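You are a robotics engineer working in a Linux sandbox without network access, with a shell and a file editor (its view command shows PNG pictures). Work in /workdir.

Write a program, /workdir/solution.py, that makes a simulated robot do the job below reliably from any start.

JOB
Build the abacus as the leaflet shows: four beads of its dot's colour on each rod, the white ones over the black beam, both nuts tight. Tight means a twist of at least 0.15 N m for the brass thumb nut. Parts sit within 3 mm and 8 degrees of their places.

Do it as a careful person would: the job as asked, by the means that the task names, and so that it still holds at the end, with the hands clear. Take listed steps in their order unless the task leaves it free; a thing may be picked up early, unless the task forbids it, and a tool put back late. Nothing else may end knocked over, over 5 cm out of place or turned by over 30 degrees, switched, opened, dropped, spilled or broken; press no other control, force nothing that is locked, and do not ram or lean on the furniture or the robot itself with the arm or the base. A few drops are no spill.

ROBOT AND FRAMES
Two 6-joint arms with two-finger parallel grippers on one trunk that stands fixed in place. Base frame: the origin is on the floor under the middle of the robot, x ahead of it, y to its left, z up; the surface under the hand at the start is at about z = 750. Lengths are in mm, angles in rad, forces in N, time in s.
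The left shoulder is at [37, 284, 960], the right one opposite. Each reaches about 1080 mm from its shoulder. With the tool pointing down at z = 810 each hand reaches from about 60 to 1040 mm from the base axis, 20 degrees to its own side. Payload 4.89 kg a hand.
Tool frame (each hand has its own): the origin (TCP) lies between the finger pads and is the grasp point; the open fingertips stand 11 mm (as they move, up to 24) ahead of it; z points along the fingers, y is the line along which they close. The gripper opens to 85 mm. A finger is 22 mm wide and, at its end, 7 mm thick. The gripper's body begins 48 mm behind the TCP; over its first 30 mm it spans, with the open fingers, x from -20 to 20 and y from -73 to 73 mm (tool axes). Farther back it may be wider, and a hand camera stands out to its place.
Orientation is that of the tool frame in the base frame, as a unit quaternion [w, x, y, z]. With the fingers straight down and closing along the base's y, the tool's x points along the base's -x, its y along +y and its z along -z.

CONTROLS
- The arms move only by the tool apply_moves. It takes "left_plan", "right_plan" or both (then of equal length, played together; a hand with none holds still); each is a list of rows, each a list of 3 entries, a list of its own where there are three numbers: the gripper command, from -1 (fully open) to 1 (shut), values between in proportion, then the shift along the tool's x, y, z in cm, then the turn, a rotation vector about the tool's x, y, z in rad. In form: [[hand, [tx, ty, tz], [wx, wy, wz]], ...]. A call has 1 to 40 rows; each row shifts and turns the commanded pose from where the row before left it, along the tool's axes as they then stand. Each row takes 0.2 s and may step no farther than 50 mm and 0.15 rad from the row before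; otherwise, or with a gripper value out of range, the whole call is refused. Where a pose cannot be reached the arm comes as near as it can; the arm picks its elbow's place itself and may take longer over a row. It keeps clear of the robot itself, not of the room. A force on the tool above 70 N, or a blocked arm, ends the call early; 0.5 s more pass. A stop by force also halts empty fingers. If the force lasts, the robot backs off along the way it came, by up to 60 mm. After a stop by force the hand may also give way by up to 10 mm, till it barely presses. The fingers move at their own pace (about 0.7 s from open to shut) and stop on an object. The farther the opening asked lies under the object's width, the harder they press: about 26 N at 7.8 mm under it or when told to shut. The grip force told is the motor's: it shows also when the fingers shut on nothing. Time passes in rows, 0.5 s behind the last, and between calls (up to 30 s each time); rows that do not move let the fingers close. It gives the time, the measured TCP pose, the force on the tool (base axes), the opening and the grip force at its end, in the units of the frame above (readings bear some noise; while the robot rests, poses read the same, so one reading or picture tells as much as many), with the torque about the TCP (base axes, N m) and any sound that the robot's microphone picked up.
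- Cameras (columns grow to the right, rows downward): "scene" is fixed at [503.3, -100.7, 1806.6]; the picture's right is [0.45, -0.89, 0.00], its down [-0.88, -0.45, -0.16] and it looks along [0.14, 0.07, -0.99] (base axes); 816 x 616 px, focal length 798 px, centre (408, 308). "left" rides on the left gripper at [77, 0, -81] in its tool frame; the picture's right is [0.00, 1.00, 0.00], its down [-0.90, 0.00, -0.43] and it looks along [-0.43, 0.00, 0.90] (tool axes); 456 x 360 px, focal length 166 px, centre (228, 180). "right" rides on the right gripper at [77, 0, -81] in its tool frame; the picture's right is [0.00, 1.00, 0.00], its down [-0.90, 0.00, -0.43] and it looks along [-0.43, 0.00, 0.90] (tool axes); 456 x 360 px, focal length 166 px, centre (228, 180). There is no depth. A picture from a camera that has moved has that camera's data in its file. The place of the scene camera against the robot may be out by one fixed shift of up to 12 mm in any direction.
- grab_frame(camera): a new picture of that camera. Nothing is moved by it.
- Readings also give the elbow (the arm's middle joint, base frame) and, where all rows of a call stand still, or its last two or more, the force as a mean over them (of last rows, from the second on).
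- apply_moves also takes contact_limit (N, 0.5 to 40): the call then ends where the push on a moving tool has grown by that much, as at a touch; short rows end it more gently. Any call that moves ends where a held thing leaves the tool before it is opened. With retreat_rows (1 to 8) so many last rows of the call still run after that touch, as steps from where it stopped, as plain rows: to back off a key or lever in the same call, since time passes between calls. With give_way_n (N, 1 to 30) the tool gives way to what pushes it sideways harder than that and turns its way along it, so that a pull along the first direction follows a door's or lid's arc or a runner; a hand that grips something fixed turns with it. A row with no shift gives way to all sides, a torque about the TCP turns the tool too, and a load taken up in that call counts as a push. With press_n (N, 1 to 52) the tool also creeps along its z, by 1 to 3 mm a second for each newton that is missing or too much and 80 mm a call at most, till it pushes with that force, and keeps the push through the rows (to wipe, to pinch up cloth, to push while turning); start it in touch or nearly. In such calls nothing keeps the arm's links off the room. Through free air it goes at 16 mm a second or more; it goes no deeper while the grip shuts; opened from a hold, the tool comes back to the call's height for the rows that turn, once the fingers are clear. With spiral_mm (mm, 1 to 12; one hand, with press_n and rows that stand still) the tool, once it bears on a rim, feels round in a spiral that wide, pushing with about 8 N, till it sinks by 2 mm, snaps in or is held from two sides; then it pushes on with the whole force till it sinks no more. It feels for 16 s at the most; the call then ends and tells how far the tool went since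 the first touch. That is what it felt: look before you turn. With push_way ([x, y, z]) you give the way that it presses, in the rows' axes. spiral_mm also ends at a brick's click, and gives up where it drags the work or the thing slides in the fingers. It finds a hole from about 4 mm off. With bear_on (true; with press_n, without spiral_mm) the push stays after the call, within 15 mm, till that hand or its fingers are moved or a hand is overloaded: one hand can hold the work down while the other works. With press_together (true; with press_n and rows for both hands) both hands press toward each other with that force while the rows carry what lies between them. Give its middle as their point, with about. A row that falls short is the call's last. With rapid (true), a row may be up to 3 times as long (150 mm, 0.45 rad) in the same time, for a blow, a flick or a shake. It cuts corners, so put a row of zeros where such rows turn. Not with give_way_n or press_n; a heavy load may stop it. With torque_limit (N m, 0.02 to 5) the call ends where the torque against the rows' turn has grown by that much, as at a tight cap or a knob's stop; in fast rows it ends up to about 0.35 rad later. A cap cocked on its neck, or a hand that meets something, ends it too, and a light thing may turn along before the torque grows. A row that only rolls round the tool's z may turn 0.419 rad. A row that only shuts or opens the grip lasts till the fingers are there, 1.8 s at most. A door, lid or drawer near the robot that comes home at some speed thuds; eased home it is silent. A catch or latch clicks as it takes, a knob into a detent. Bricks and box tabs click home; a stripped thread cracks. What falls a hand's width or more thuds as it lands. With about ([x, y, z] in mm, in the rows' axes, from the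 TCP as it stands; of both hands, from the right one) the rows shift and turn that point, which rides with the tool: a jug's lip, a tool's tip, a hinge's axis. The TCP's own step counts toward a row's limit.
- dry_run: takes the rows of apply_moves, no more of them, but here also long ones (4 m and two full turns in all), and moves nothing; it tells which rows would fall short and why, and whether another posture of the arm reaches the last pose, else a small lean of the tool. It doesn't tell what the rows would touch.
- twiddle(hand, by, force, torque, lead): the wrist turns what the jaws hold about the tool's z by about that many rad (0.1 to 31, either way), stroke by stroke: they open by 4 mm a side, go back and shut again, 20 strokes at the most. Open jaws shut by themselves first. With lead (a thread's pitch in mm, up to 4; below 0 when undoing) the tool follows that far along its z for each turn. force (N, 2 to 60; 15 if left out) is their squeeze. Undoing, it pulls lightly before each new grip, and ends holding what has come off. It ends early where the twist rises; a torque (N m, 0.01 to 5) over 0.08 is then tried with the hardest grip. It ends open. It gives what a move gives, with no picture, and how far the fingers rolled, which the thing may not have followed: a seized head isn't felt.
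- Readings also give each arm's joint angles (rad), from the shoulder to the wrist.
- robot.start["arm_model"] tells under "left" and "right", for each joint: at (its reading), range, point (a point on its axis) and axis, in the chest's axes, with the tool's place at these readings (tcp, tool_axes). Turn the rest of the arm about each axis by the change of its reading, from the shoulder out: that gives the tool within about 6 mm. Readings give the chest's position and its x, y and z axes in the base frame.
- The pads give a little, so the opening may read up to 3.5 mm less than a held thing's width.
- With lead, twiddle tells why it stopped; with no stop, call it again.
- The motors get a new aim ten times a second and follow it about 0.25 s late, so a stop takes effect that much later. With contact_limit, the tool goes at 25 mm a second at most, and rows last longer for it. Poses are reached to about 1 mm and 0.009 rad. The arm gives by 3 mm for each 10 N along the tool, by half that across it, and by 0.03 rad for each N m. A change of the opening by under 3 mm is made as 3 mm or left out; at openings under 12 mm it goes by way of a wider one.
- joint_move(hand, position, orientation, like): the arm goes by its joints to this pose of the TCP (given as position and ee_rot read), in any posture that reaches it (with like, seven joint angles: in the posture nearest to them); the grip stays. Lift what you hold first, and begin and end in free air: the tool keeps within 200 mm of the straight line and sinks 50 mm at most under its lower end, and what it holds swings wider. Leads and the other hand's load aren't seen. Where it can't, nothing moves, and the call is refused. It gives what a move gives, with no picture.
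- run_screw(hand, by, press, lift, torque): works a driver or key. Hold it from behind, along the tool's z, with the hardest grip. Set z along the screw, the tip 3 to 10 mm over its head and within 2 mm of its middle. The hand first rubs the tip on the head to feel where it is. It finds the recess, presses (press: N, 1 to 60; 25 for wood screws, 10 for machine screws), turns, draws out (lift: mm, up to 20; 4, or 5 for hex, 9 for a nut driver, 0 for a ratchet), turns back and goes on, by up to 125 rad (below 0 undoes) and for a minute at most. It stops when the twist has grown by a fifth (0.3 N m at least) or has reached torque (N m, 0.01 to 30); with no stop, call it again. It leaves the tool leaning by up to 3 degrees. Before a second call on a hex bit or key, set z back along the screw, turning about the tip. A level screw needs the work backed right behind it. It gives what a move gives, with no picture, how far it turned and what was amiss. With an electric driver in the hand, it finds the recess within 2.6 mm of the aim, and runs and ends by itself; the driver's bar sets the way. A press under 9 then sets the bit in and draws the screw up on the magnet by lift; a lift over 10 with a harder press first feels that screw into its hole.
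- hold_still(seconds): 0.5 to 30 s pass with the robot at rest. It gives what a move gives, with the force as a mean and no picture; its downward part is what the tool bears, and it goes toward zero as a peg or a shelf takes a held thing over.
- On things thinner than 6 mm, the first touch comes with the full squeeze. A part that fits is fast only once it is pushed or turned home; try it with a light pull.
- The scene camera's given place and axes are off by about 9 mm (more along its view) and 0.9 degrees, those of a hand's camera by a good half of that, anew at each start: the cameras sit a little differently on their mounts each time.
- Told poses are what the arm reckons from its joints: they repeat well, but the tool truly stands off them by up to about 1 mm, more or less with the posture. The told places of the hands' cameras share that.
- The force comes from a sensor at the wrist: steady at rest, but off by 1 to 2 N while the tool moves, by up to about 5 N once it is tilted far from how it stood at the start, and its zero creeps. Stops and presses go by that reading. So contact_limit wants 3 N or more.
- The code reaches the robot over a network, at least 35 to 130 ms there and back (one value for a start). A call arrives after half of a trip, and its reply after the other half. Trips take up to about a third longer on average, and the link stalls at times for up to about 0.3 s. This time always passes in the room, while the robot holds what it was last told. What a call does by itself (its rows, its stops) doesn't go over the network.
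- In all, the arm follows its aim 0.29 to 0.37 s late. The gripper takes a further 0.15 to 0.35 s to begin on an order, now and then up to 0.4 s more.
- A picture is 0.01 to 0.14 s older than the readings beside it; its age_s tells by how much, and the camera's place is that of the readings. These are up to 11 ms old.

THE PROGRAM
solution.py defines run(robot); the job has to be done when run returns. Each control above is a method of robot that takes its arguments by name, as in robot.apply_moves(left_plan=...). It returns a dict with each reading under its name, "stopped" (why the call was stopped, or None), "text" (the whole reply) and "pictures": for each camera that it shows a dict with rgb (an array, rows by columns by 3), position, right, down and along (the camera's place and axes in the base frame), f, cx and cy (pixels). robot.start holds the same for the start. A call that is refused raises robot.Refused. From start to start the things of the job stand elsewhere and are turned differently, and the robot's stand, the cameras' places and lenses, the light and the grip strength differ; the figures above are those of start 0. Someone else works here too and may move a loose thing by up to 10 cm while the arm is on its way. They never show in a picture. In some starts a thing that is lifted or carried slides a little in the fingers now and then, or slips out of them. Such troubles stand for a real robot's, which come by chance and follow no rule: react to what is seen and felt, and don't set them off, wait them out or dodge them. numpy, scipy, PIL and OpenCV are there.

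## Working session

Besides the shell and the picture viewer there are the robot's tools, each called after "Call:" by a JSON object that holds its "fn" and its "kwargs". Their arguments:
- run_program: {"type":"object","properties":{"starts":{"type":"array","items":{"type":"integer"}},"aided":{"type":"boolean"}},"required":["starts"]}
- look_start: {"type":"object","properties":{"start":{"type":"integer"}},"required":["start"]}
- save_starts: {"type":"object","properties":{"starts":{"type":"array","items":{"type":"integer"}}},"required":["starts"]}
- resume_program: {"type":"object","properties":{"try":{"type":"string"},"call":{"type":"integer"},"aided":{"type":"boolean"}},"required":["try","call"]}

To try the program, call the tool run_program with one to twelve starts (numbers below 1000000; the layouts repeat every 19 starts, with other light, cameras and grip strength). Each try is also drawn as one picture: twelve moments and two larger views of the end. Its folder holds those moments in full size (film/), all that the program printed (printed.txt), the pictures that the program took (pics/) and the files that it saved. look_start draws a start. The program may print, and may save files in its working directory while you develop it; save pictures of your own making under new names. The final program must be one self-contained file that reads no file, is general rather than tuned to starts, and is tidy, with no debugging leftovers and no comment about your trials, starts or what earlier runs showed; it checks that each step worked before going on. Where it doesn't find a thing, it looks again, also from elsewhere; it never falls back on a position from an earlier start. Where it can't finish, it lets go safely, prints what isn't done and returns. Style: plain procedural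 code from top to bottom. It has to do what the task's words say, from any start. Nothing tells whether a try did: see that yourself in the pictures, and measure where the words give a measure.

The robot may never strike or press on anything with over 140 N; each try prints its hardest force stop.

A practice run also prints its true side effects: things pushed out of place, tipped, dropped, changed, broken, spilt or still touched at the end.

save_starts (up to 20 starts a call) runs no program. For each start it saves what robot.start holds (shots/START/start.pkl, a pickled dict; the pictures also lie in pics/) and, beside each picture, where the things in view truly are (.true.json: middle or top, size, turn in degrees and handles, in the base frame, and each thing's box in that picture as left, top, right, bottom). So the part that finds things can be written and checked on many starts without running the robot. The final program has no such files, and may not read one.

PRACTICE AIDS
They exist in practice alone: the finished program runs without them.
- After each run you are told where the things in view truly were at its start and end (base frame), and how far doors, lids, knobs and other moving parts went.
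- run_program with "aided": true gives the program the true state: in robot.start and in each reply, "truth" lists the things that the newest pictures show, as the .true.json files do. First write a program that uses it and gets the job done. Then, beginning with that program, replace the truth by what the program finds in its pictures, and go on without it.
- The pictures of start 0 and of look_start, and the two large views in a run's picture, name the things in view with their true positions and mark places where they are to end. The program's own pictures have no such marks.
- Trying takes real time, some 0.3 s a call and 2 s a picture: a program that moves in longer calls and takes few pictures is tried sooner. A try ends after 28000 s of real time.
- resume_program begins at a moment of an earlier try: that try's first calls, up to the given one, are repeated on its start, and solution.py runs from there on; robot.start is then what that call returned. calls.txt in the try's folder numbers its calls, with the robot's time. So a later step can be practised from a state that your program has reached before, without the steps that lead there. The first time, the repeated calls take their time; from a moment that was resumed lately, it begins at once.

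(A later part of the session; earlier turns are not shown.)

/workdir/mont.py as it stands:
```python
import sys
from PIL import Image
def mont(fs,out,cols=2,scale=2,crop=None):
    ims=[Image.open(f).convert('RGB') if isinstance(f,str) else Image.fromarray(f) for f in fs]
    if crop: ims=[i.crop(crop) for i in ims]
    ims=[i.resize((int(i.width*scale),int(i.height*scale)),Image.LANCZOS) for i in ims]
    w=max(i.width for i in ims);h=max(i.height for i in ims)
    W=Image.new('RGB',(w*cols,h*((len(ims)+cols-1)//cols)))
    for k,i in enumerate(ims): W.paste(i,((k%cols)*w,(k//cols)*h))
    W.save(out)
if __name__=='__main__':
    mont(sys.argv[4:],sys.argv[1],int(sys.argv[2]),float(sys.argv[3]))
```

Call:
{"fn": "resume_program", "kwargs": {"try": "034_start209", "call": 398}}

```text
start 209: the program ran to its end; ended at 744 s after 0 calls; force stops 0; side effects: none; picture: runs/035_start209/film.png
truly, at the start (base frame, mm): red abacus bead middle [715.0, 230.0, 767.0], turned 116.0 degrees; yellow abacus bead middle [853.0, -26.0, 767.0], turned 165.0 degrees; blue abacus bead middle [706.0, 310.0, 758.0], turned -115.0 degrees; red abacus bead middle [650.0, 23.0, 767.0], turned 180.0 degrees; yellow abacus bead middle [616.0, 168.0, 767.0], turned 163.0 degrees; blue abacus bead middle [677.0, -50.0, 767.0], turned 0.0 degrees; red abacus bead middle [577.0, 299.0, 758.0], turned 48.0 degrees; yellow abacus bead middle [710.0, 152.0, 767.0], turned -90.0 degrees; blue abacus bead middle [677.0, -123.0, 767.0], turned -105.0 degrees; red abacus bead middle [582.0, 97.0, 767.0], turned -113.0 degrees; yellow abacus bead middle [564.0, -226.0, 767.0], turned 34.0 degrees; blue abacus bead middle [556.0, -37.0, 767.0], turned -155.0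 degrees; white abacus bead middle [622.0, -63.0, 767.0], turned -170.0 degrees; white abacus bead middle [755.0, 138.0, 767.0], turned 81.0 degrees; white abacus bead middle [789.0, 84.0, 767.0], turned -32.0 degrees; black abacus beam middle [720.0, -255.0, 772.0], turned 0.0 degrees
truly, at the end (base frame, mm): red abacus bead middle [760.0, -24.0, 817.0], turned 67.0 degrees; yellow abacus bead middle [760.0, -70.0, 833.0], turned 92.0 degrees; blue abacus bead middle [760.0, -115.0, 833.0], turned -88.0 degrees; red abacus bead middle [760.0, -25.0, 785.0], turned 147.0 degrees; yellow abacus bead middle [759.0, -71.0, 785.0], turned 148.0 degrees; blue abacus bead middle [759.0, -115.0, 785.0], turned -36.0 degrees; red abacus bead middle [759.0, -25.0, 833.0], turned 7.0 degrees; yellow abacus bead middle [760.0, -69.0, 801.0], turned -90.0 degrees; blue abacus bead middle [760.0, -115.0, 817.0], turned -93.0 degrees; red abacus bead middle [759.0, -25.0, 801.0], turned -152.0 degrees; yellow abacus bead middle [759.0, -70.0, 817.0], turned 14.0 degrees; blue abacus bead middle [759.0, -115.0, 801.0], turned 169.0 degrees; white abacus bead middle [622.0, -63.0, 767.0], turned -170.0 degrees; white abacus bead middle [755.0, 138.0, 767.0], turned 81.0 degrees; white abacus bead middle [789.0, 84.0, 767.0], turned -32.0 degrees; black abacus beam middle [634.0, -246.0, 771.0], turned 0.0 degrees
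stopped: stopped in row 7 (right hand): the held thing left the tool; the commanded pose is now the measured one
{'right_position': [612.9, -243.3, 841.4], 'right_ee_rot': [0.0, -0.061, 0.998, 0.009], 'right_wrist_force': [1.3, 0.7, -0.3], 'right_wrist_torque': [-0.09, 0.16, -0.04], 'right_finger_gap': 0.0, 'right_finger_force': 14.7, 'right_elbow': [233.3, -400.9, 1347.9]}
time: 744.2
left_position: [301.2, 430.4, 1050.0]
left_ee_rot: [0.001, 0.001, 1.0, -0.001]
left_wrist_force: [-0.8, -0.5, -0.2]
left_wrist_torque: [0.04, -0.11, 0.01]
left_finger_gap: 38.1
left_finger_force: 0.1
left_joint angles: [-0.635, -0.754, 0.0, 2.269, 1.513, 1.569, -0.637]
left_elbow: [-169.9, 241.9, 1270.0]
right_position: [612.9, -243.3, 841.4]
right_ee_rot: [0.0, -0.061, 0.998, 0.009]
right_wrist_force: [1.3, 0.7, -0.3]
right_wrist_torque: [-0.09, 0.16, -0.04]
right_finger_gap: 0.0
right_finger_force: 14.7
right_joint angles: [0.07, 0.422, 0.0, 1.888, 2.311, 1.553, -0.054]
right_elbow: [233.3, -400.9, 1347.9]
right joints allow a turn about the tool's z of: [2.967, -2.967]
chest position: [0.2, -0.1, 960.0]
chest axes: [[1.0, 0.0, -0.0001], [0.0, 1.0, 0.0001], [0.0001, -0.0001, 1.0]]
stopped in row 7 (right hand): the held thing left the tool; the commanded pose is now the mea
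```

Call:
{"fn": "resume_program", "kwargs": {"try": "034_start209", "call": 424}}

```text
start 209: the program ran to its end; ended at 808 s after 0 calls; force stops 0; side effects: none; picture: runs/036_start209/film.png
truly, at the start (base frame, mm): red abacus bead middle [715.0, 230.0, 767.0], turned 116.0 degrees; yellow abacus bead middle [853.0, -26.0, 767.0], turned 165.0 degrees; blue abacus bead middle [706.0, 310.0, 758.0], turned -115.0 degrees; red abacus bead middle [650.0, 23.0, 767.0], turned 180.0 degrees; yellow abacus bead middle [616.0, 168.0, 767.0], turned 163.0 degrees; blue abacus bead middle [677.0, -50.0, 767.0], turned 0.0 degrees; red abacus bead middle [577.0, 299.0, 758.0], turned 48.0 degrees; yellow abacus bead middle [710.0, 152.0, 767.0], turned -90.0 degrees; blue abacus bead middle [677.0, -123.0, 767.0], turned -105.0 degrees; red abacus bead middle [582.0, 97.0, 767.0], turned -113.0 degrees; yellow abacus bead middle [564.0, -226.0, 767.0], turned 34.0 degrees; blue abacus bead middle [556.0, -37.0, 767.0], turned -155.0 degrees; white abacus bead middle [622.0, -63.0, 767.0], turned -170.0 degrees; white abacus bead middle [755.0, 138.0, 767.0], turned 81.0 degrees; white abacus bead middle [789.0, 84.0, 767.0], turned -32.0 degrees; black abacus beam middle [720.0, -255.0, 772.0], turned 0.0 degrees
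truly, at the end (base frame, mm): red abacus bead middle [760.0, -24.0, 817.0], turned 67.0 degrees; yellow abacus bead middle [760.0, -70.0, 833.0], turned 92.0 degrees; blue abacus bead middle [760.0, -115.0, 833.0], turned -88.0 degrees; red abacus bead middle [760.0, -25.0, 785.0], turned 147.0 degrees; yellow abacus bead middle [759.0, -71.0, 785.0], turned 148.0 degrees; blue abacus bead middle [759.0, -115.0, 785.0], turned -36.0 degrees; red abacus bead middle [759.0, -25.0, 833.0], turned 7.0 degrees; yellow abacus bead middle [760.0, -69.0, 801.0], turned -90.0 degrees; blue abacus bead middle [760.0, -115.0, 817.0], turned -93.0 degrees; red abacus bead middle [759.0, -25.0, 801.0], turned -152.0 degrees; yellow abacus bead middle [759.0, -70.0, 817.0], turned 14.0 degrees; blue abacus bead middle [759.0, -115.0, 801.0], turned 169.0 degrees; white abacus bead middle [611.0, -65.0, 767.0], turned -166.0 degrees; white abacus bead middle [755.0, 138.0, 767.0], turned 81.0 degrees; white abacus bead middle [789.0, 84.0, 767.0], turned -32.0 degrees; black abacus beam middle [632.0, -69.0, 772.0], turned 92.0 degrees
stopped: None
{'right_position': [551.3, 52.1, 1069.8], 'right_ee_rot': [-0.001, 0.998, -0.065, 0.008], 'right_wrist_force': [0.9, 0.8, 0.1], 'right_wrist_torque': [-0.11, 0.15, -0.03], 'right_finger_gap': 0.0, 'right_finger_force': 16.7, 'right_elbow': [203.3, -319.9, 1346.9]}
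time: 808.1
left_position: [300.5, 430.6, 1051.0]
left_ee_rot: [-0.001, 0.0, 1.0, 0.0]
left_wrist_force: [-1.0, -1.1, 0.4]
left_wrist_torque: [0.13, -0.13, 0.0]
left_finger_gap: 38.1
left_finger_force: 0.1
left_joint angles: [-0.634, -0.754, 0.0, 2.265, 1.51, 1.573, -0.632]
left_elbow: [-169.9, 241.9, 1270.0]
right_position: [551.3, 52.1, 1069.8]
right_ee_rot: [-0.001, 0.998, -0.065, 0.008]
right_wrist_force: [0.9, 0.8, 0.1]
right_wrist_torque: [-0.11, 0.15, -0.03]
right_finger_gap: 0.0
right_finger_force: 16.7
right_joint angles: [0.571, 0.424, 0.0, 1.241, 1.679, 1.578, -2.442]
right_elbow: [203.3, -319.9, 1346.9]
right joints allow a turn about the tool's z of: [5.411, -0.524]
chest position: [0.1, 0.0, 960.0]
chest axes: [[1.0, 0.0, 0.0], [0.0, 1.0, 0.0001], [0.0, -0.0001, 1.0]]
```

Call:
{"fn": "resume_program", "kwargs": {"try": "034_start209", "call": 450}}

```text
start 209: the program ran to its end; ended at 856 s after 0 calls; force stops 0; side effects: none; picture: runs/037_start209/film.png
truly, at the start (base frame, mm): red abacus bead middle [715.0, 230.0, 767.0], turned 116.0 degrees; yellow abacus bead middle [853.0, -26.0, 767.0], turned 165.0 degrees; blue abacus bead middle [706.0, 310.0, 758.0], turned -115.0 degrees; red abacus bead middle [650.0, 23.0, 767.0], turned 180.0 degrees; yellow abacus bead middle [616.0, 168.0, 767.0], turned 163.0 degrees; blue abacus bead middle [677.0, -50.0, 767.0], turned 0.0 degrees; red abacus bead middle [577.0, 299.0, 758.0], turned 48.0 degrees; yellow abacus bead middle [710.0, 152.0, 767.0], turned -90.0 degrees; blue abacus bead middle [677.0, -123.0, 767.0], turned -105.0 degrees; red abacus bead middle [582.0, 97.0, 767.0], turned -113.0 degrees; yellow abacus bead middle [564.0, -226.0, 767.0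], turned 34.0 degrees; blue abacus bead middle [556.0, -37.0, 767.0], turned -155.0 degrees; white abacus bead middle [622.0, -63.0, 767.0], turned -170.0 degrees; white abacus bead middle [755.0, 138.0, 767.0], turned 81.0 degrees; white abacus bead middle [789.0, 84.0, 767.0], turned -32.0 degrees; black abacus beam middle [720.0, -255.0, 772.0], turned 0.0 degrees
truly, at the end (base frame, mm): red abacus bead middle [760.0, -24.0, 817.0], turned 67.0 degrees; yellow abacus bead middle [760.0, -70.0, 833.0], turned 92.0 degrees; blue abacus bead middle [760.0, -115.0, 833.0], turned -88.0 degrees; red abacus bead middle [760.0, -25.0, 785.0], turned 147.0 degrees; yellow abacus bead middle [759.0, -71.0, 785.0], turned 148.0 degrees; blue abacus bead middle [759.0, -115.0, 785.0], turned -36.0 degrees; red abacus bead middle [759.0, -25.0, 833.0], turned 7.0 degrees; yellow abacus bead middle [760.0, -69.0, 801.0], turned -90.0 degrees; blue abacus bead middle [760.0, -115.0, 817.0], turned -93.0 degrees; red abacus bead middle [759.0, -25.0, 801.0], turned -152.0 degrees; yellow abacus bead middle [759.0, -70.0, 817.0], turned 14.0 degrees; blue abacus bead middle [759.0, -115.0, 801.0], turned 169.0 degrees; white abacus bead middle [611.0, -65.0, 767.0], turned -166.0 degrees; white abacus bead middle [755.0, 138.0, 767.0], turned 81.0 degrees; white abacus bead middle [789.0, 84.0, 767.0], turned -32.0 degrees; black abacus beam middle [632.0, -69.0, 772.0], turned 92.0 degrees
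stopped: None
{'right_position': [261.1, -209.1, 1231.5], 'right_ee_rot': [0.048, 0.982, 0.144, -0.115], 'right_wrist_force': [0.9, 0.5, 0.4], 'right_mean force': [0.86, 0.53, 0.3], 'right_wrist_torque': [-0.06, 0.1, -0.04], 'right_finger_gap': 0.0, 'right_finger_force': 16.6, 'right_elbow': [-76.9, -465.9, 1359.9]}
time: 855.8
left_position: [136.5, 655.5, 1176.4]
left_ee_rot: [-0.121, -0.002, 0.993, 0.002]
left_wrist_force: [-0.4, 0.2, 0.2]
left_mean force: [-0.47, 0.14, 0.36]
left_wrist_torque: [-0.05, -0.07, 0.03]
left_finger_gap: 38.1
left_finger_force: 0.1
left_joint angles: [-1.567, -0.609, 0.0, 1.916, 1.309, 1.813, -1.562]
left_elbow: [65.9, 177.0, 1308.9]
right_position: [261.1, -209.1, 1231.5]
right_ee_rot: [0.048, 0.982, 0.144, -0.115]
right_wrist_force: [0.9, 0.5, 0.4]
right_mean force: [0.86, 0.53, 0.3]
right_wrist_torque: [-0.06, 0.1, -0.04]
right_finger_gap: 0.0
right_finger_force: 16.6
right_joint angles: [0.37, -0.347, 0.0, 1.578, 0.986, 1.613, -3.06]
right_elbow: [-76.9, -465.9, 1359.9]
right joints allow a turn about the tool's z of: [6.109, 0.0]
chest position: [0.1, 0.0, 960.0]
chest axes: [[1.0, 0.0, 0.0], [0.0, 1.0, 0.0], [0.0, 0.0, 1.0]]
```

```bash
cd /workdir && cp final_v8.py solution.py && cmp solution.py runs/034_start200/solution.py && echo restored
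```

```text
restored
```

Call:
{"fn": "run_program", "kwargs": {"starts": [212,213,214,215,216,217,218], "aided": false}}

```text
start 212: the program ran to its end; ended at 1345 s after 559 calls; force stops 0; side effects: none; picture: runs/038_start212/film.png
truly, at the start (base frame, mm): red abacus bead middle [673.0, 349.0, 758.0], turned -41.0 degrees; yellow abacus bead middle [770.0, 202.0, 767.0], turned -90.0 degrees; blue abacus bead middle [713.0, 296.0, 767.0], turned -139.0 degrees; red abacus bead middle [623.0, 140.0, 767.0], turned 22.0 degrees; yellow abacus bead middle [523.0, 216.0, 758.0], turned -158.0 degrees; blue abacus bead middle [677.0, 0.0, 767.0], turned 165.0 degrees; red abacus bead middle [591.0, 314.0, 762.0], turned -179.0 degrees; yellow abacus bead middle [627.0, 208.0, 767.0], turned 52.0 degrees; blue abacus bead middle [577.0, 169.0, 767.0], turned 106.0 degrees; red abacus bead middle [575.0, 57.0, 767.0], turned -78.0 degrees; yellow abacus bead middle [521.0, -48.0, 758.0], turned 45.0 degrees; blue abacus bead middle [523.0, 100.0, 760.0], turned 141.0 degrees; white abacus bead middle [630.0, 57.0, 767.0], turned 76.0 degrees; white abacus bead middle [771.0, 252.0, 767.0], turned 22.0 degrees; white abacus bead middle [862.0, 13.0, 767.0], turned 60.0 degrees; black abacus beam middle [720.0, -205.0, 772.0], turned 0.0 degrees
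truly, at the end (base frame, mm): red abacus bead middle [762.0, 23.0, 817.0], turned -32.0 degrees; yellow abacus bead middle [761.0, -21.0, 801.0], turned -46.0 degrees; blue abacus bead middle [761.0, -66.0, 785.0], turned -178.0 degrees; red abacus bead middle [762.0, 23.0, 785.0], turned 54.0 degrees; yellow abacus bead middle [761.0, -21.0, 833.0], turned -158.0 degrees; blue abacus bead middle [761.0, -66.0, 833.0], turned -164.0 degrees; red abacus bead middle [762.0, 23.0, 833.0], turned 67.0 degrees; yellow abacus bead middle [761.0, -21.0, 785.0], turned 66.0 degrees; blue abacus bead middle [761.0, -66.0, 801.0], turned 158.0 degrees; red abacus bead middle [762.0, 23.0, 801.0], turned -18.0 degrees; yellow abacus bead middle [761.0, -22.0, 817.0], turned 47.0 degrees; blue abacus bead middle [761.0, -66.0, 817.0], turned -154.0 degrees; white abacus bead middle [762.0, -21.0, 877.0], turned 67.0 degrees; white abacus bead middle [761.0, -66.0, 877.0], turned 52.0 degrees; white abacus bead middle [762.0, 24.0, 877.0], turned 154.0 degrees; black abacus beam middle [761.0, -22.0, 863.0], turned -90.0 degrees
The abacus is built and both nuts are tight.

start 213: the program ran to its end; ended at 1563 s after 691 calls; force stops 0; side effects: none; picture: runs/038_start213/film.png
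truly, at the start (base frame, mm): red abacus bead middle [670.0, 333.0, 762.0], turned -59.0 degrees; yellow abacus bead middle [928.0, 228.0, 767.0], turned 83.0 degrees; blue abacus bead middle [758.0, 361.0, 761.0], turned 50.0 degrees; red abacus bead middle [834.0, 96.0, 767.0], turned -126.0 degrees; yellow abacus bead middle [673.0, 176.0, 761.0], turned -100.0 degrees; blue abacus bead middle [760.0, 61.0, 767.0], turned -90.0 degrees; red abacus bead middle [873.0, 427.0, 758.0], turned -99.0 degrees; yellow abacus bead middle [731.0, 201.0, 767.0], turned 50.0 degrees; blue abacus bead middle [688.0, 248.0, 767.0], turned 83.0 degrees; red abacus bead middle [723.0, 130.0, 767.0], turned -123.0 degrees; yellow abacus bead middle [673.0, 44.0, 761.0], turned 101.0 degrees; blue abacus bead middle [713.0, -23.0, 767.0], turned -7.0 degrees; white abacus bead middle [804.0, 18.0, 767.0], turned -51.0 degrees; white abacus bead middle [921.0, 312.0, 767.0], turned -90.0 degrees; white abacus bead middle [973.0, 176.0, 767.0], turned 83.0 degrees; black abacus beam middle [895.0, -146.0, 772.0], turned 8.0 degrees
truly, at the end (base frame, mm): red abacus bead middle [799.0, 65.0, 833.0], turned -142.0 degrees; yellow abacus bead middle [803.0, 20.0, 801.0], turned 48.0 degrees; blue abacus bead middle [807.0, -24.0, 833.0], turned -174.0 degrees; red abacus bead middle [798.0, 65.0, 801.0], turned -105.0 degrees; yellow abacus bead middle [802.0, 20.0, 833.0], turned 4.0 degrees; blue abacus bead middle [807.0, -24.0, 817.0], turned -60.0 degrees; red abacus bead middle [798.0, 65.0, 817.0], turned -120.0 degrees; yellow abacus bead middle [803.0, 20.0, 785.0], turned -160.0 degrees; blue abacus bead middle [807.0, -25.0, 785.0], turned 75.0 degrees; red abacus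 bead middle [798.0, 64.0, 785.0], turned 26.0 degrees; yellow abacus bead middle [803.0, 20.0, 817.0], turned -139.0 degrees; blue abacus bead middle [807.0, -24.0, 801.0], turned -151.0 degrees; white abacus bead middle [799.0, 65.0, 877.0], turned -102.0 degrees; white abacus bead middle [803.0, 20.0, 877.0], turned -99.0 degrees; white abacus bead middle [807.0, -25.0, 877.0], turned 82.0 degrees; black abacus beam middle [802.0, 20.0, 863.0], turned -84.0 degrees
The abacus is built and both nuts are tight.

start 214: the program ran to its end; ended at 1341 s after 567 calls; force stops 0; side effects: none; picture: runs/038_start214/film.png
truly, at the start (base frame, mm): red abacus bead middle [637.0, 184.0, 767.0], turned 98.0 degrees; yellow abacus bead middle [870.0, 102.0, 767.0], turned -90.0 degrees; blue abacus bead middle [691.0, 262.0, 758.0], turned -171.0 degrees; red abacus bead middle [771.0, -76.0, 767.0], turned 67.0 degrees; yellow abacus bead middle [689.0, 100.0, 767.0], turned -90.0 degrees; blue abacus bead middle [749.0, -15.0, 767.0], turned -19.0 degrees; red abacus bead middle [639.0, 236.0, 758.0], turned -152.0 degrees; yellow abacus bead middle [837.0, 31.0, 767.0], turned 104.0 degrees; blue abacus bead middle [637.0, 57.0, 767.0], turned 92.0 degrees; red abacus bead middle [663.0, -180.0, 767.0], turned -137.0 degrees; yellow abacus bead middle [656.0, -32.0, 767.0], turned 59.0 degrees; blue abacus bead middle [627.0, -117.0, 762.0], turned -60.0 degrees; white abacus bead middle [742.0, 98.0, 767.0], turned 131.0 degrees; white abacus bead middle [944.0, 18.0, 767.0], turned 98.0 degrees; white abacus bead middle [946.0, -30.0, 767.0], turned -27.0 degrees; black abacus beam middle [854.0, -288.0, 772.0], turned 176.0 degrees
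truly, at the end (base frame, mm): red abacus bead middle [803.0, -44.0, 833.0], turned 145.0 degrees; yellow abacus bead middle [802.0, -89.0, 833.0], turned -129.0 degrees; blue abacus bead middle [801.0, -134.0, 785.0], turned -32.0 degrees; red abacus bead middle [802.0, -44.0, 785.0], turned 73.0 degrees; yellow abacus bead middle [802.0, -89.0, 801.0], turned -82.0 degrees; blue abacus bead middle [801.0, -133.0, 801.0], turned -61.0 degrees; red abacus bead middle [803.0, -43.0, 801.0], turned 130.0 degrees; yellow abacus bead middle [801.0, -89.0, 785.0], turned 91.0 degrees; blue abacus bead middle [801.0, -134.0, 817.0], turned 63.0 degrees; red abacus bead middle [803.0, -44.0, 817.0], turned 176.0 degrees; yellow abacus bead middle [802.0, -90.0, 817.0], turned 73.0 degrees; blue abacus bead middle [801.0, -134.0, 833.0], turned -136.0 degrees; white abacus bead middle [803.0, -44.0, 877.0], turned -144.0 degrees; white abacus bead middle [802.0, -89.0, 877.0], turned 112.0 degrees; white abacus bead middle [801.0, -134.0, 877.0], turned -87.0 degrees; black abacus beam middle [802.0, -89.0, 863.0], turned -91.0 degrees
The abacus is built and both nuts are tight.

start 215: the program ran to its end; ended at 1247 s after 537 calls; force stops 0; side effects: none; picture: runs/038_start215/film.png
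truly, at the start (base frame, mm): red abacus bead middle [700.0, 298.0, 767.0], turned -94.0 degrees; yellow abacus bead middle [878.0, 143.0, 767.0], turned 60.0 degrees; blue abacus bead middle [592.0, 271.0, 767.0], turned 117.0 degrees; red abacus bead middle [754.0, 133.0, 767.0], turned -139.0 degrees; yellow abacus bead middle [592.0, 183.0, 767.0], turned -62.0 degrees; blue abacus bead middle [701.0, -40.0, 767.0], turned -171.0 degrees; red abacus bead middle [739.0, 374.0, 758.0], turned -112.0 degrees; yellow abacus bead middle [760.0, 202.0, 767.0], turned -90.0 degrees; blue abacus bead middle [633.0, 115.0, 767.0], turned -116.0 degrees; red abacus bead middle [586.0, -76.0, 767.0], turned 102.0 degrees; yellow abacus bead middle [606.0, -127.0, 767.0], turned 60.0 degrees; blue abacus bead middle [587.0, 54.0, 767.0], turned -169.0 degrees; white abacus bead middle [719.0, 48.0, 767.0], turned -36.0 degrees; white abacus bead middle [829.0, 215.0, 767.0], turned 81.0 degrees; white abacus bead middle [903.0, 68.0, 767.0], turned 76.0 degrees; black abacus beam middle [770.0, -205.0, 772.0], turned 0.0 degrees
truly, at the end (base frame, mm): red abacus bead middle [813.0, 26.0, 801.0], turned -56.0 degrees; yellow abacus bead middle [810.0, -19.0, 817.0], turned 86.0 degrees; blue abacus bead middle [808.0, -64.0, 801.0], turned 128.0 degrees; red abacus bead middle [813.0, 26.0, 785.0], turned 175.0 degrees; yellow abacus bead middle [811.0, -19.0, 833.0], turned -56.0 degrees; blue abacus bead middle [808.0, -65.0, 833.0], turned -158.0 degrees; red abacus bead middle [813.0, 26.0, 817.0], turned -76.0 degrees; yellow abacus bead middle [810.0, -19.0, 801.0], turned -93.0 degrees; blue abacus bead middle [808.0, -65.0, 817.0], turned -98.0 degrees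; red abacus bead middle [813.0, 26.0, 833.0], turned 149.0 degrees; yellow abacus bead middle [811.0, -20.0, 785.0], turned 88.0 degrees; blue abacus bead middle [808.0, -65.0, 785.0], turned -151.0 degrees; white abacus bead middle [812.0, 25.0, 877.0], turned 12.0 degrees; white abacus bead middle [810.0, -20.0, 877.0], turned 71.0 degrees; white abacus bead middle [808.0, -64.0, 877.0], turned 113.0 degrees; black abacus beam middle [810.0, -19.0, 863.0], turned 87.0 degrees
The abacus is built and both nuts are tight.

start 216: the program ran to its end; ended at 1376 s after 599 calls; force stops 0; side effects: none; picture: runs/038_start216/film.png
truly, at the start (base frame, mm): red abacus bead middle [530.0, 204.0, 762.0], turned 66.0 degrees; yellow abacus bead middle [765.0, 31.0, 767.0], turned 149.0 degrees; blue abacus bead middle [653.0, 248.0, 758.0], turned 54.0 degrees; red abacus bead middle [691.0, 59.0, 767.0], turned 2.0 degrees; yellow abacus bead middle [543.0, -76.0, 767.0], turned 77.0 degrees; blue abacus bead middle [686.0, -59.0, 767.0], turned -143.0 degrees; red abacus bead middle [751.0, 136.0, 767.0], turned -94.0 degrees; yellow abacus bead middle [592.0, -86.0, 767.0], turned -132.0 degrees; blue abacus bead middle [684.0, 106.0, 767.0], turned -15.0 degrees; red abacus bead middle [552.0, 118.0, 767.0], turned 89.0 degrees; yellow abacus bead middle [685.0, -199.0, 767.0], turned -131.0 degrees; blue abacus bead middle [636.0, -241.0, 767.0], turned -171.0 degrees; white abacus bead middle [671.0, 5.0, 767.0], turned 76.0 degrees; white abacus bead middle [832.0, -57.0, 767.0], turned -70.0 degrees; white abacus bead middle [854.0, 51.0, 767.0], turned 135.0 degrees; black abacus beam middle [770.0, -298.0, 771.0], turned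 -2.0 degrees
truly, at the end (base frame, mm): red abacus bead middle [762.0, -76.0, 833.0], turned -156.0 degrees; yellow abacus bead middle [762.0, -120.0, 801.0], turned -144.0 degrees; blue abacus bead middle [762.0, -166.0, 785.0], turned 39.0 degrees; red abacus bead middle [762.0, -75.0, 785.0], turned -40.0 degrees; yellow abacus bead middle [762.0, -121.0, 833.0], turned 71.0 degrees; blue abacus bead middle [762.0, -165.0, 817.0], turned -111.0 degrees; red abacus bead middle [762.0, -75.0, 817.0], turned -148.0 degrees; yellow abacus bead middle [763.0, -120.0, 785.0], turned -125.0 degrees; blue abacus bead middle [761.0, -165.0, 801.0], turned 7.0 degrees; red abacus bead middle [762.0, -75.0, 801.0], turned 32.0 degrees; yellow abacus bead middle [762.0, -120.0, 817.0], turned 173.0 degrees; blue abacus bead middle [761.0, -165.0, 833.0], turned 178.0 degrees; white abacus bead middle [763.0, -76.0, 877.0], turned 23.0 degrees; white abacus bead middle [762.0, -120.0, 877.0], turned -145.0 degrees; white abacus bead middle [762.0, -165.0, 877.0], turned 136.0 degrees; black abacus beam middle [762.0, -120.0, 863.0], turned 90.0 degrees
The abacus is built and both nuts are tight.

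start 217: the program ran to its end; ended at 1273 s after 523 calls; force stops 0; side effects: none; picture: runs/038_start217/film.png
truly, at the start (base frame, mm): red abacus bead middle [634.0, 321.0, 767.0], turned -138.0 degrees; yellow abacus bead middle [800.0, 204.0, 767.0], turned 172.0 degrees; blue abacus bead middle [587.0, 291.0, 767.0], turned -71.0 degrees; red abacus bead middle [722.0, 215.0, 767.0], turned 14.0 degrees; yellow abacus bead middle [612.0, 144.0, 767.0], turned 92.0 degrees; blue abacus bead middle [661.0, 136.0, 767.0], turned 158.0 degrees; red abacus bead middle [659.0, 384.0, 758.0], turned -134.0 degrees; yellow abacus bead middle [586.0, 221.0, 767.0], turned -124.0 degrees; blue abacus bead middle [742.0, -1.0, 767.0], turned -103.0 degrees; red abacus bead middle [569.0, -115.0, 758.0], turned -67.0 degrees; yellow abacus bead middle [774.0, 259.0, 767.0], turned -39.0 degrees; blue abacus bead middle [636.0, 256.0, 767.0], turned 155.0 degrees; white abacus bead middle [710.0, 105.0, 767.0], turned -121.0 degrees; white abacus bead middle [845.0, 195.0, 767.0], turned 129.0 degrees; white abacus bead middle [891.0, 26.0, 767.0], turned 142.0 degrees; black abacus beam middle [770.0, -155.0, 772.0], turned 0.0 degrees
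truly, at the end (base frame, mm): red abacus bead middle [811.0, 77.0, 801.0], turned -142.0 degrees; yellow abacus bead middle [810.0, 32.0, 817.0], turned -159.0 degrees; blue abacus bead middle [810.0, -14.0, 801.0], turned -117.0 degrees; red abacus bead middle [811.0, 76.0, 785.0], turned 0.0 degrees; yellow abacus bead middle [810.0, 31.0, 785.0], turned 95.0 degrees; blue abacus bead middle [810.0, -14.0, 817.0], turned 106.0 degrees; red abacus bead middle [811.0, 76.0, 833.0], turned -131.0 degrees; yellow abacus bead middle [810.0, 32.0, 833.0], turned -115.0 degrees; blue abacus bead middle [810.0, -13.0, 833.0], turned -136.0 degrees; red abacus bead middle [810.0, 76.0, 817.0], turned -68.0 degrees; yellow abacus bead middle [810.0, 31.0, 801.0], turned -30.0 degrees; blue abacus bead middle [810.0, -14.0, 785.0], turned 91.0 degrees; white abacus bead middle [810.0, 76.0, 877.0], turned -65.0 degrees; white abacus bead middle [810.0, 31.0, 877.0], turned 156.0 degrees; white abacus bead middle [809.0, -13.0, 877.0], turned 140.0 degrees; black abacus beam middle [810.0, 32.0, 863.0], turned 90.0 degrees
The abacus is built and both nuts are tight.

start 218: the program ran to its end; ended at 1343 s after 602 calls; force stops 0; side effects: none; picture: runs/038_start218/film.png
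truly, at the start (base frame, mm): red abacus bead middle [770.0, 448.0, 758.0], turned 165.0 degrees; yellow abacus bead middle [1009.0, 248.0, 767.0], turned -6.0 degrees; blue abacus bead middle [695.0, 376.0, 767.0], turned 161.0 degrees; red abacus bead middle [782.0, 246.0, 767.0], turned -179.0 degrees; yellow abacus bead middle [689.0, 265.0, 767.0], turned 106.0 degrees; blue abacus bead middle [836.0, 88.0, 767.0], turned 128.0 degrees; red abacus bead middle [872.0, 475.0, 758.0], turned -33.0 degrees; yellow abacus bead middle [849.0, 310.0, 767.0], turned -9.0 degrees; blue abacus bead middle [735.0, 39.0, 767.0], turned -159.0 degrees; red abacus bead middle [696.0, 104.0, 767.0], turned 73.0 degrees; yellow abacus bead middle [823.0, -46.0, 767.0], turned 64.0 degrees; blue abacus bead middle [742.0, 274.0, 767.0], turned 94.0 degrees; white abacus bead middle [832.0, 146.0, 767.0], turned 175.0 degrees; white abacus bead middle [940.0, 378.0, 767.0], turned 58.0 degrees; white abacus bead middle [993.0, 126.0, 767.0], turned 3.0 degrees; black abacus beam middle [870.0, -105.0, 772.0], turned 0.0 degrees
truly, at the end (base frame, mm): red abacus bead middle [770.0, 110.0, 833.0], turned -55.0 degrees; yellow abacus bead middle [776.0, 66.0, 833.0], turned -8.0 degrees; blue abacus bead middle [783.0, 21.0, 801.0], turned 154.0 degrees; red abacus bead middle [769.0, 110.0, 785.0], turned -159.0 degrees; yellow abacus bead middle [776.0, 65.0, 817.0], turned -115.0 degrees; blue abacus bead middle [783.0, 22.0, 785.0], turned 121.0 degrees; red abacus bead middle [769.0, 110.0, 801.0], turned 155.0 degrees; yellow abacus bead middle [776.0, 66.0, 785.0], turned -19.0 degrees; blue abacus bead middle [782.0, 21.0, 833.0], turned -140.0 degrees; red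 abacus bead middle [770.0, 110.0, 817.0], turned -156.0 degrees; yellow abacus bead middle [776.0, 66.0, 801.0], turned 87.0 degrees; blue abacus bead middle [784.0, 21.0, 817.0], turned 113.0 degrees; white abacus bead middle [770.0, 109.0, 877.0], turned 145.0 degrees; white abacus bead middle [783.0, 21.0, 877.0], turned 43.0 degrees; white abacus bead middle [776.0, 66.0, 877.0], turned 0.0 degrees; black abacus beam middle [776.0, 66.0, 863.0], turned -81.0 degrees
The abacus is built and both nuts are tight.
```

```bash
cd /workdir && python3 -c "
import glob
from mont import mont
fs=[sorted(glob.glob(d+'/pics/*.png'))[-1] for d in sorted(glob.glob('runs/038_*'))]
mont(fs,'tmp/a.png',4,1.5,(70,30,390,270))"
for d in runs/038_*; do echo "$d: $(grep -c twiddle $d/calls.txt) twiddles; $(ls $d/pics | grep scene.png | cut -c1-3 | tr '\n' ' ')"; done
cat > t44.py <<'E'
import glob,os
from PIL import Image, ImageDraw
import numpy as np
from mont import mont
rows=[]
for d in sorted(glob.glob('runs/038_*')):
    fs=sorted(glob.glob(d+'/pics/*.png'))
    ks=[i for i,f in enumerate(fs) if 'scene' in f][4:]
    for k in ks:
        row=[]
        for f in fs[k-4:k+1]:
            im=Image.open(f).convert('RGB')
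            im=im.resize((380,287)) if 'scene' in f else im.crop((38,40,418,327))
            ImageDraw.Draw(im).text((3,3),'%s %s'%(d[-3:],os.path.basename(f)),fill=(255,0,255))
            row.append(np.array(im))
        rows.append(row)
print(len(rows))
for n in range(0,len(rows),7):
    mont(sum(rows[n:n+7],[]),'tmp/e%d.png'%(n//7),5,0.85)
E
python3 t44.py
```

```text
runs/038_start212: 8 twiddles; 000 004 044 045 376 
runs/038_start213: 8 twiddles; 000 004 042 043 084 414 639 
runs/038_start214: 8 twiddles; 000 004 044 045 358 
runs/038_start215: 8 twiddles; 000 004 044 045 363 
runs/038_start216: 8 twiddles; 000 003 043 044 372 439 519 
runs/038_start217: 8 twiddles; 000 003 042 043 347 453 466 
runs/038_start218: 8 twiddles; 000 004 043 044 364 
13
```

View /workdir/tmp/a.png

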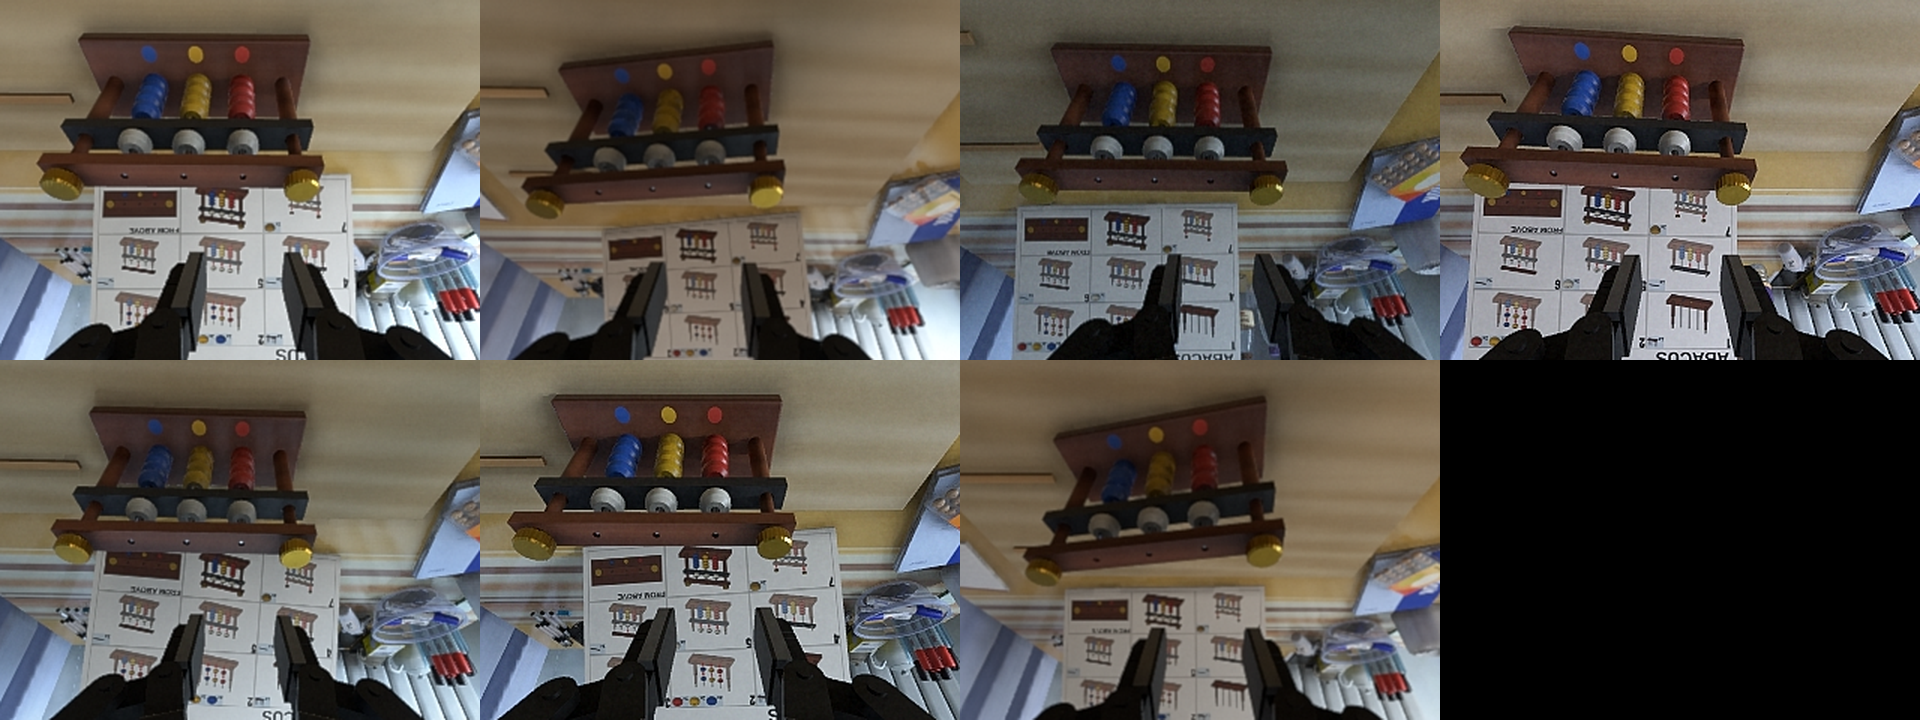

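View /workdir/tmp/e0.png

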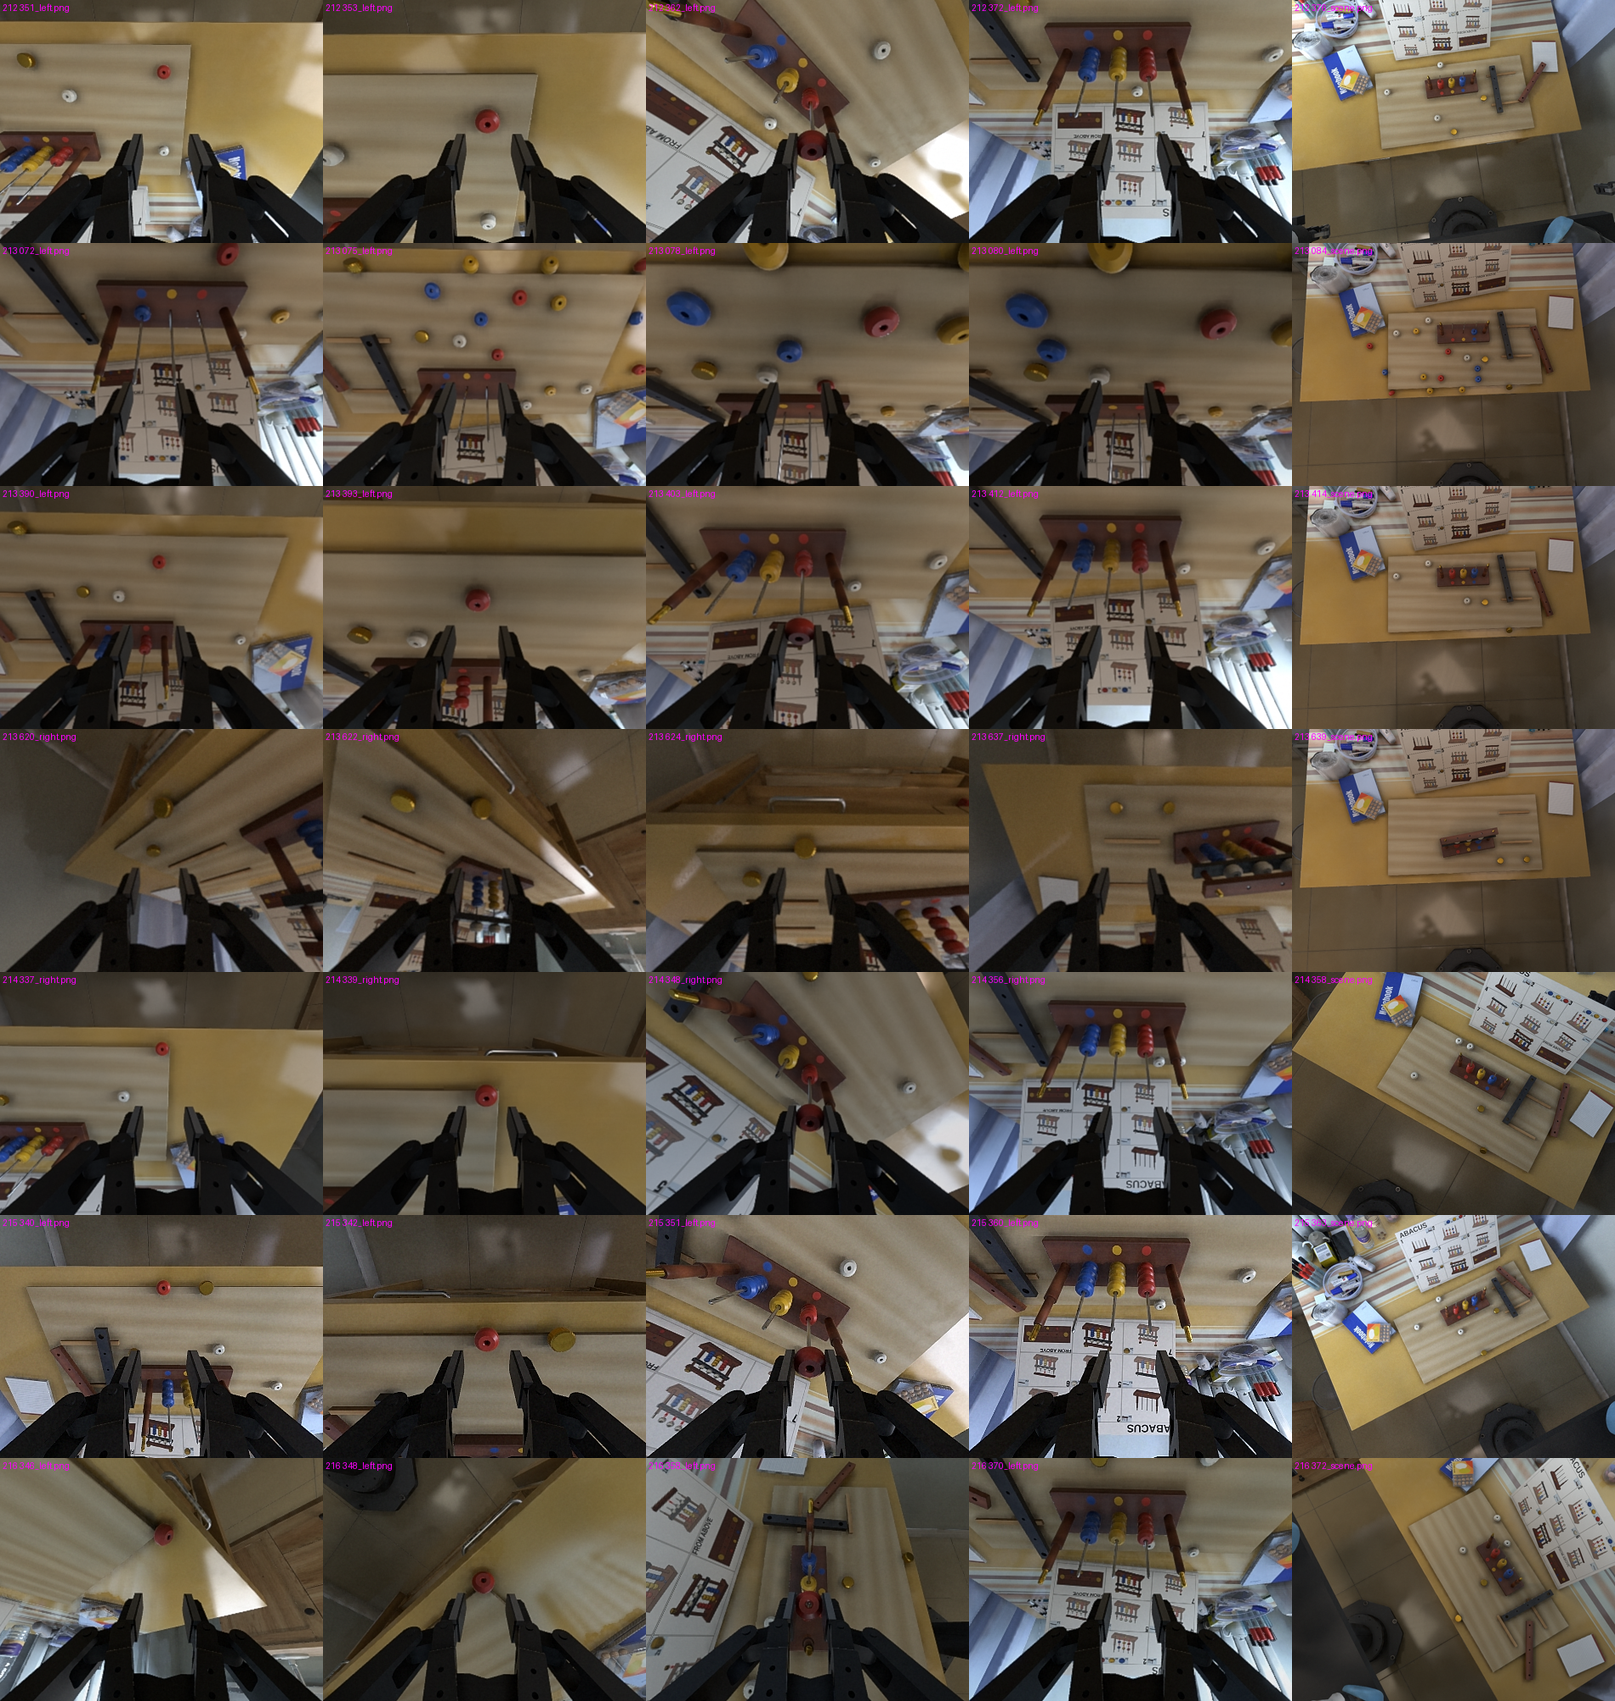

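View /workdir/tmp/e1.png

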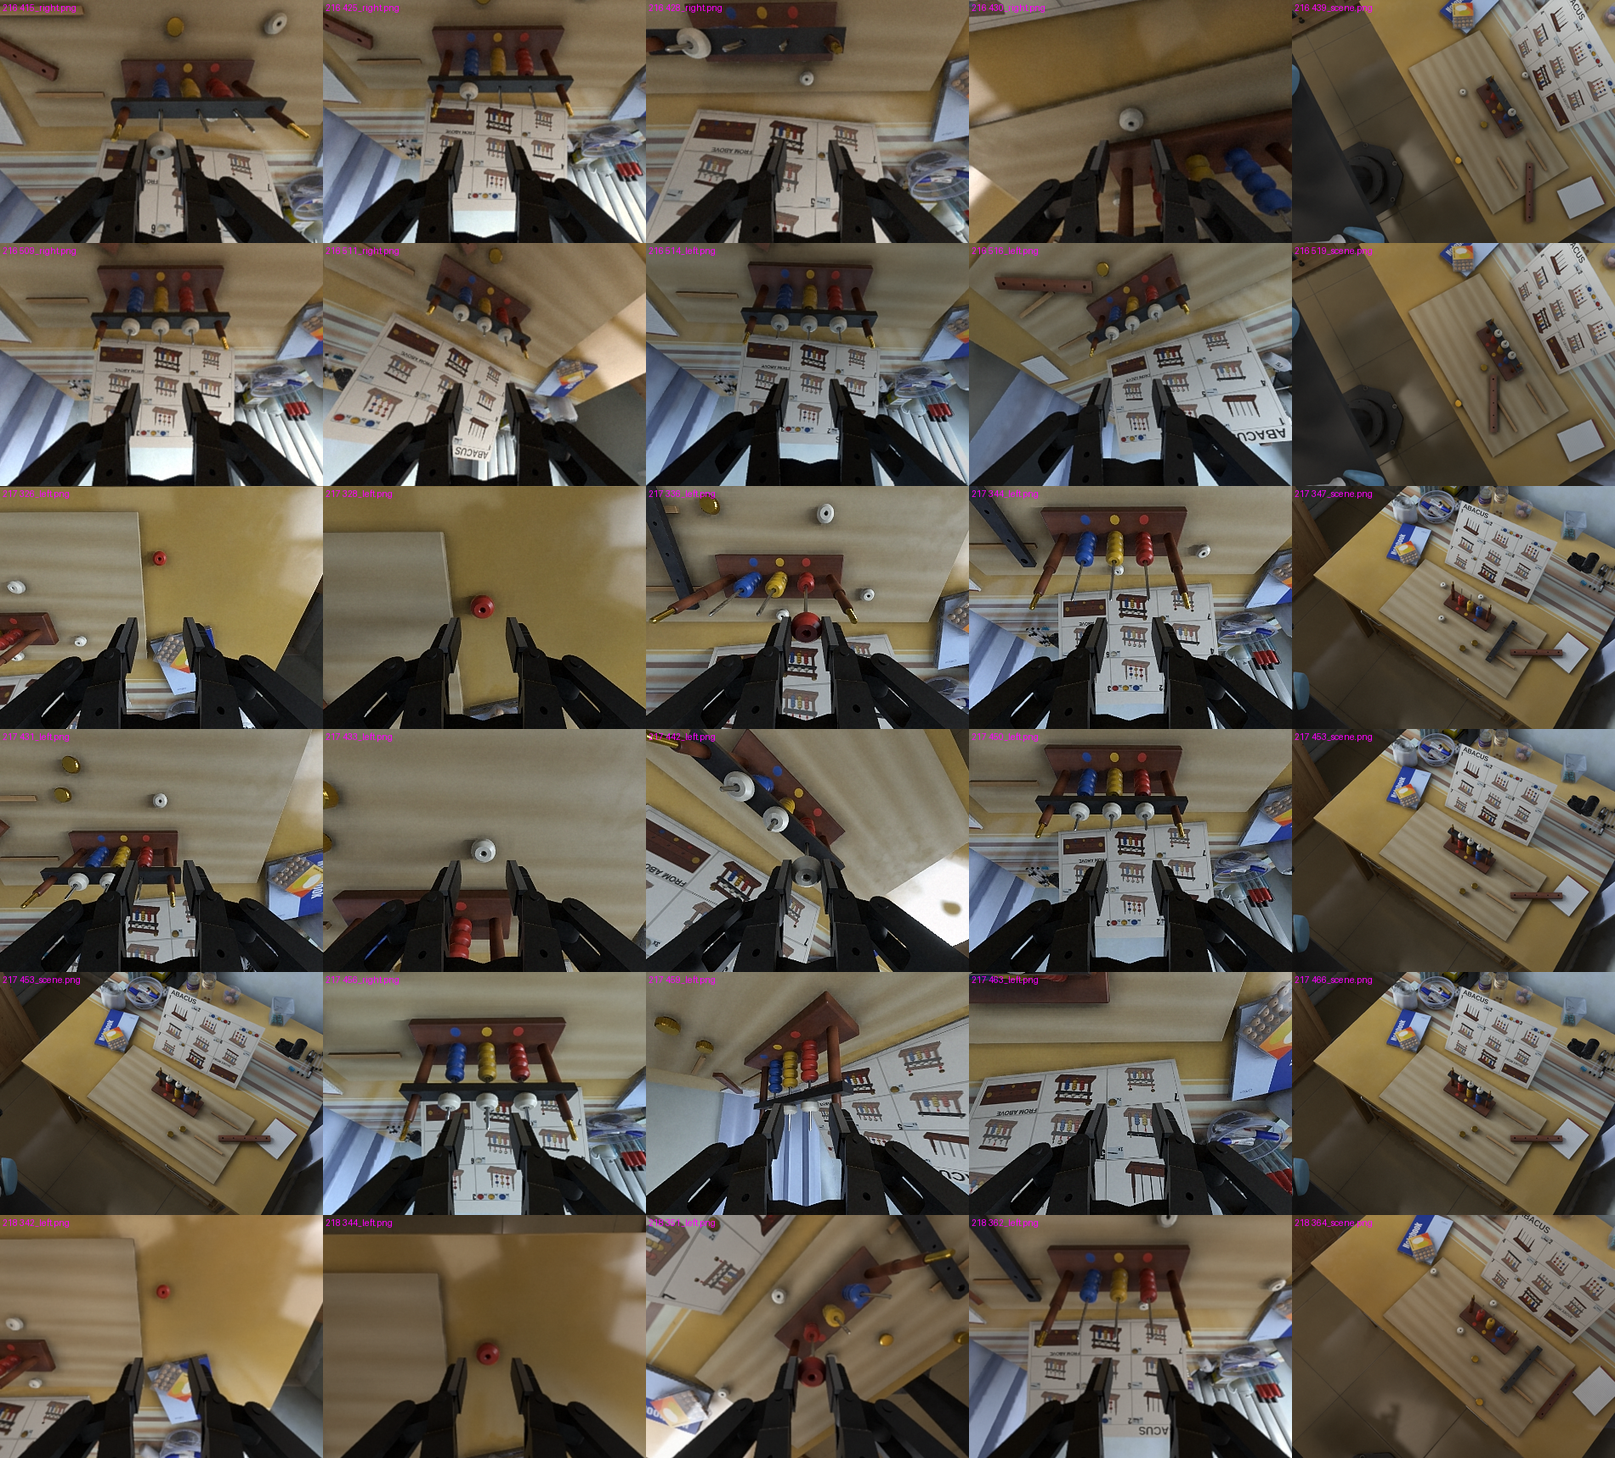

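```bash
cd /workdir && cmp solution.py runs/038_start218/solution.py && cmp solution.py runs/034_start200/solution.py && echo "solution.py is the tried version"; grep -nE "open\(|pickle|truth|import os|imwrite|sleep|print\(" solution.py
```

```text
solution.py is the tried version
1825:        print("The abacus is built and both nuts are tight.")
1827:        print("Not done: %s." % why)
1831:                print("Still to be fitted: %d x %s" % (missing, kind))
```

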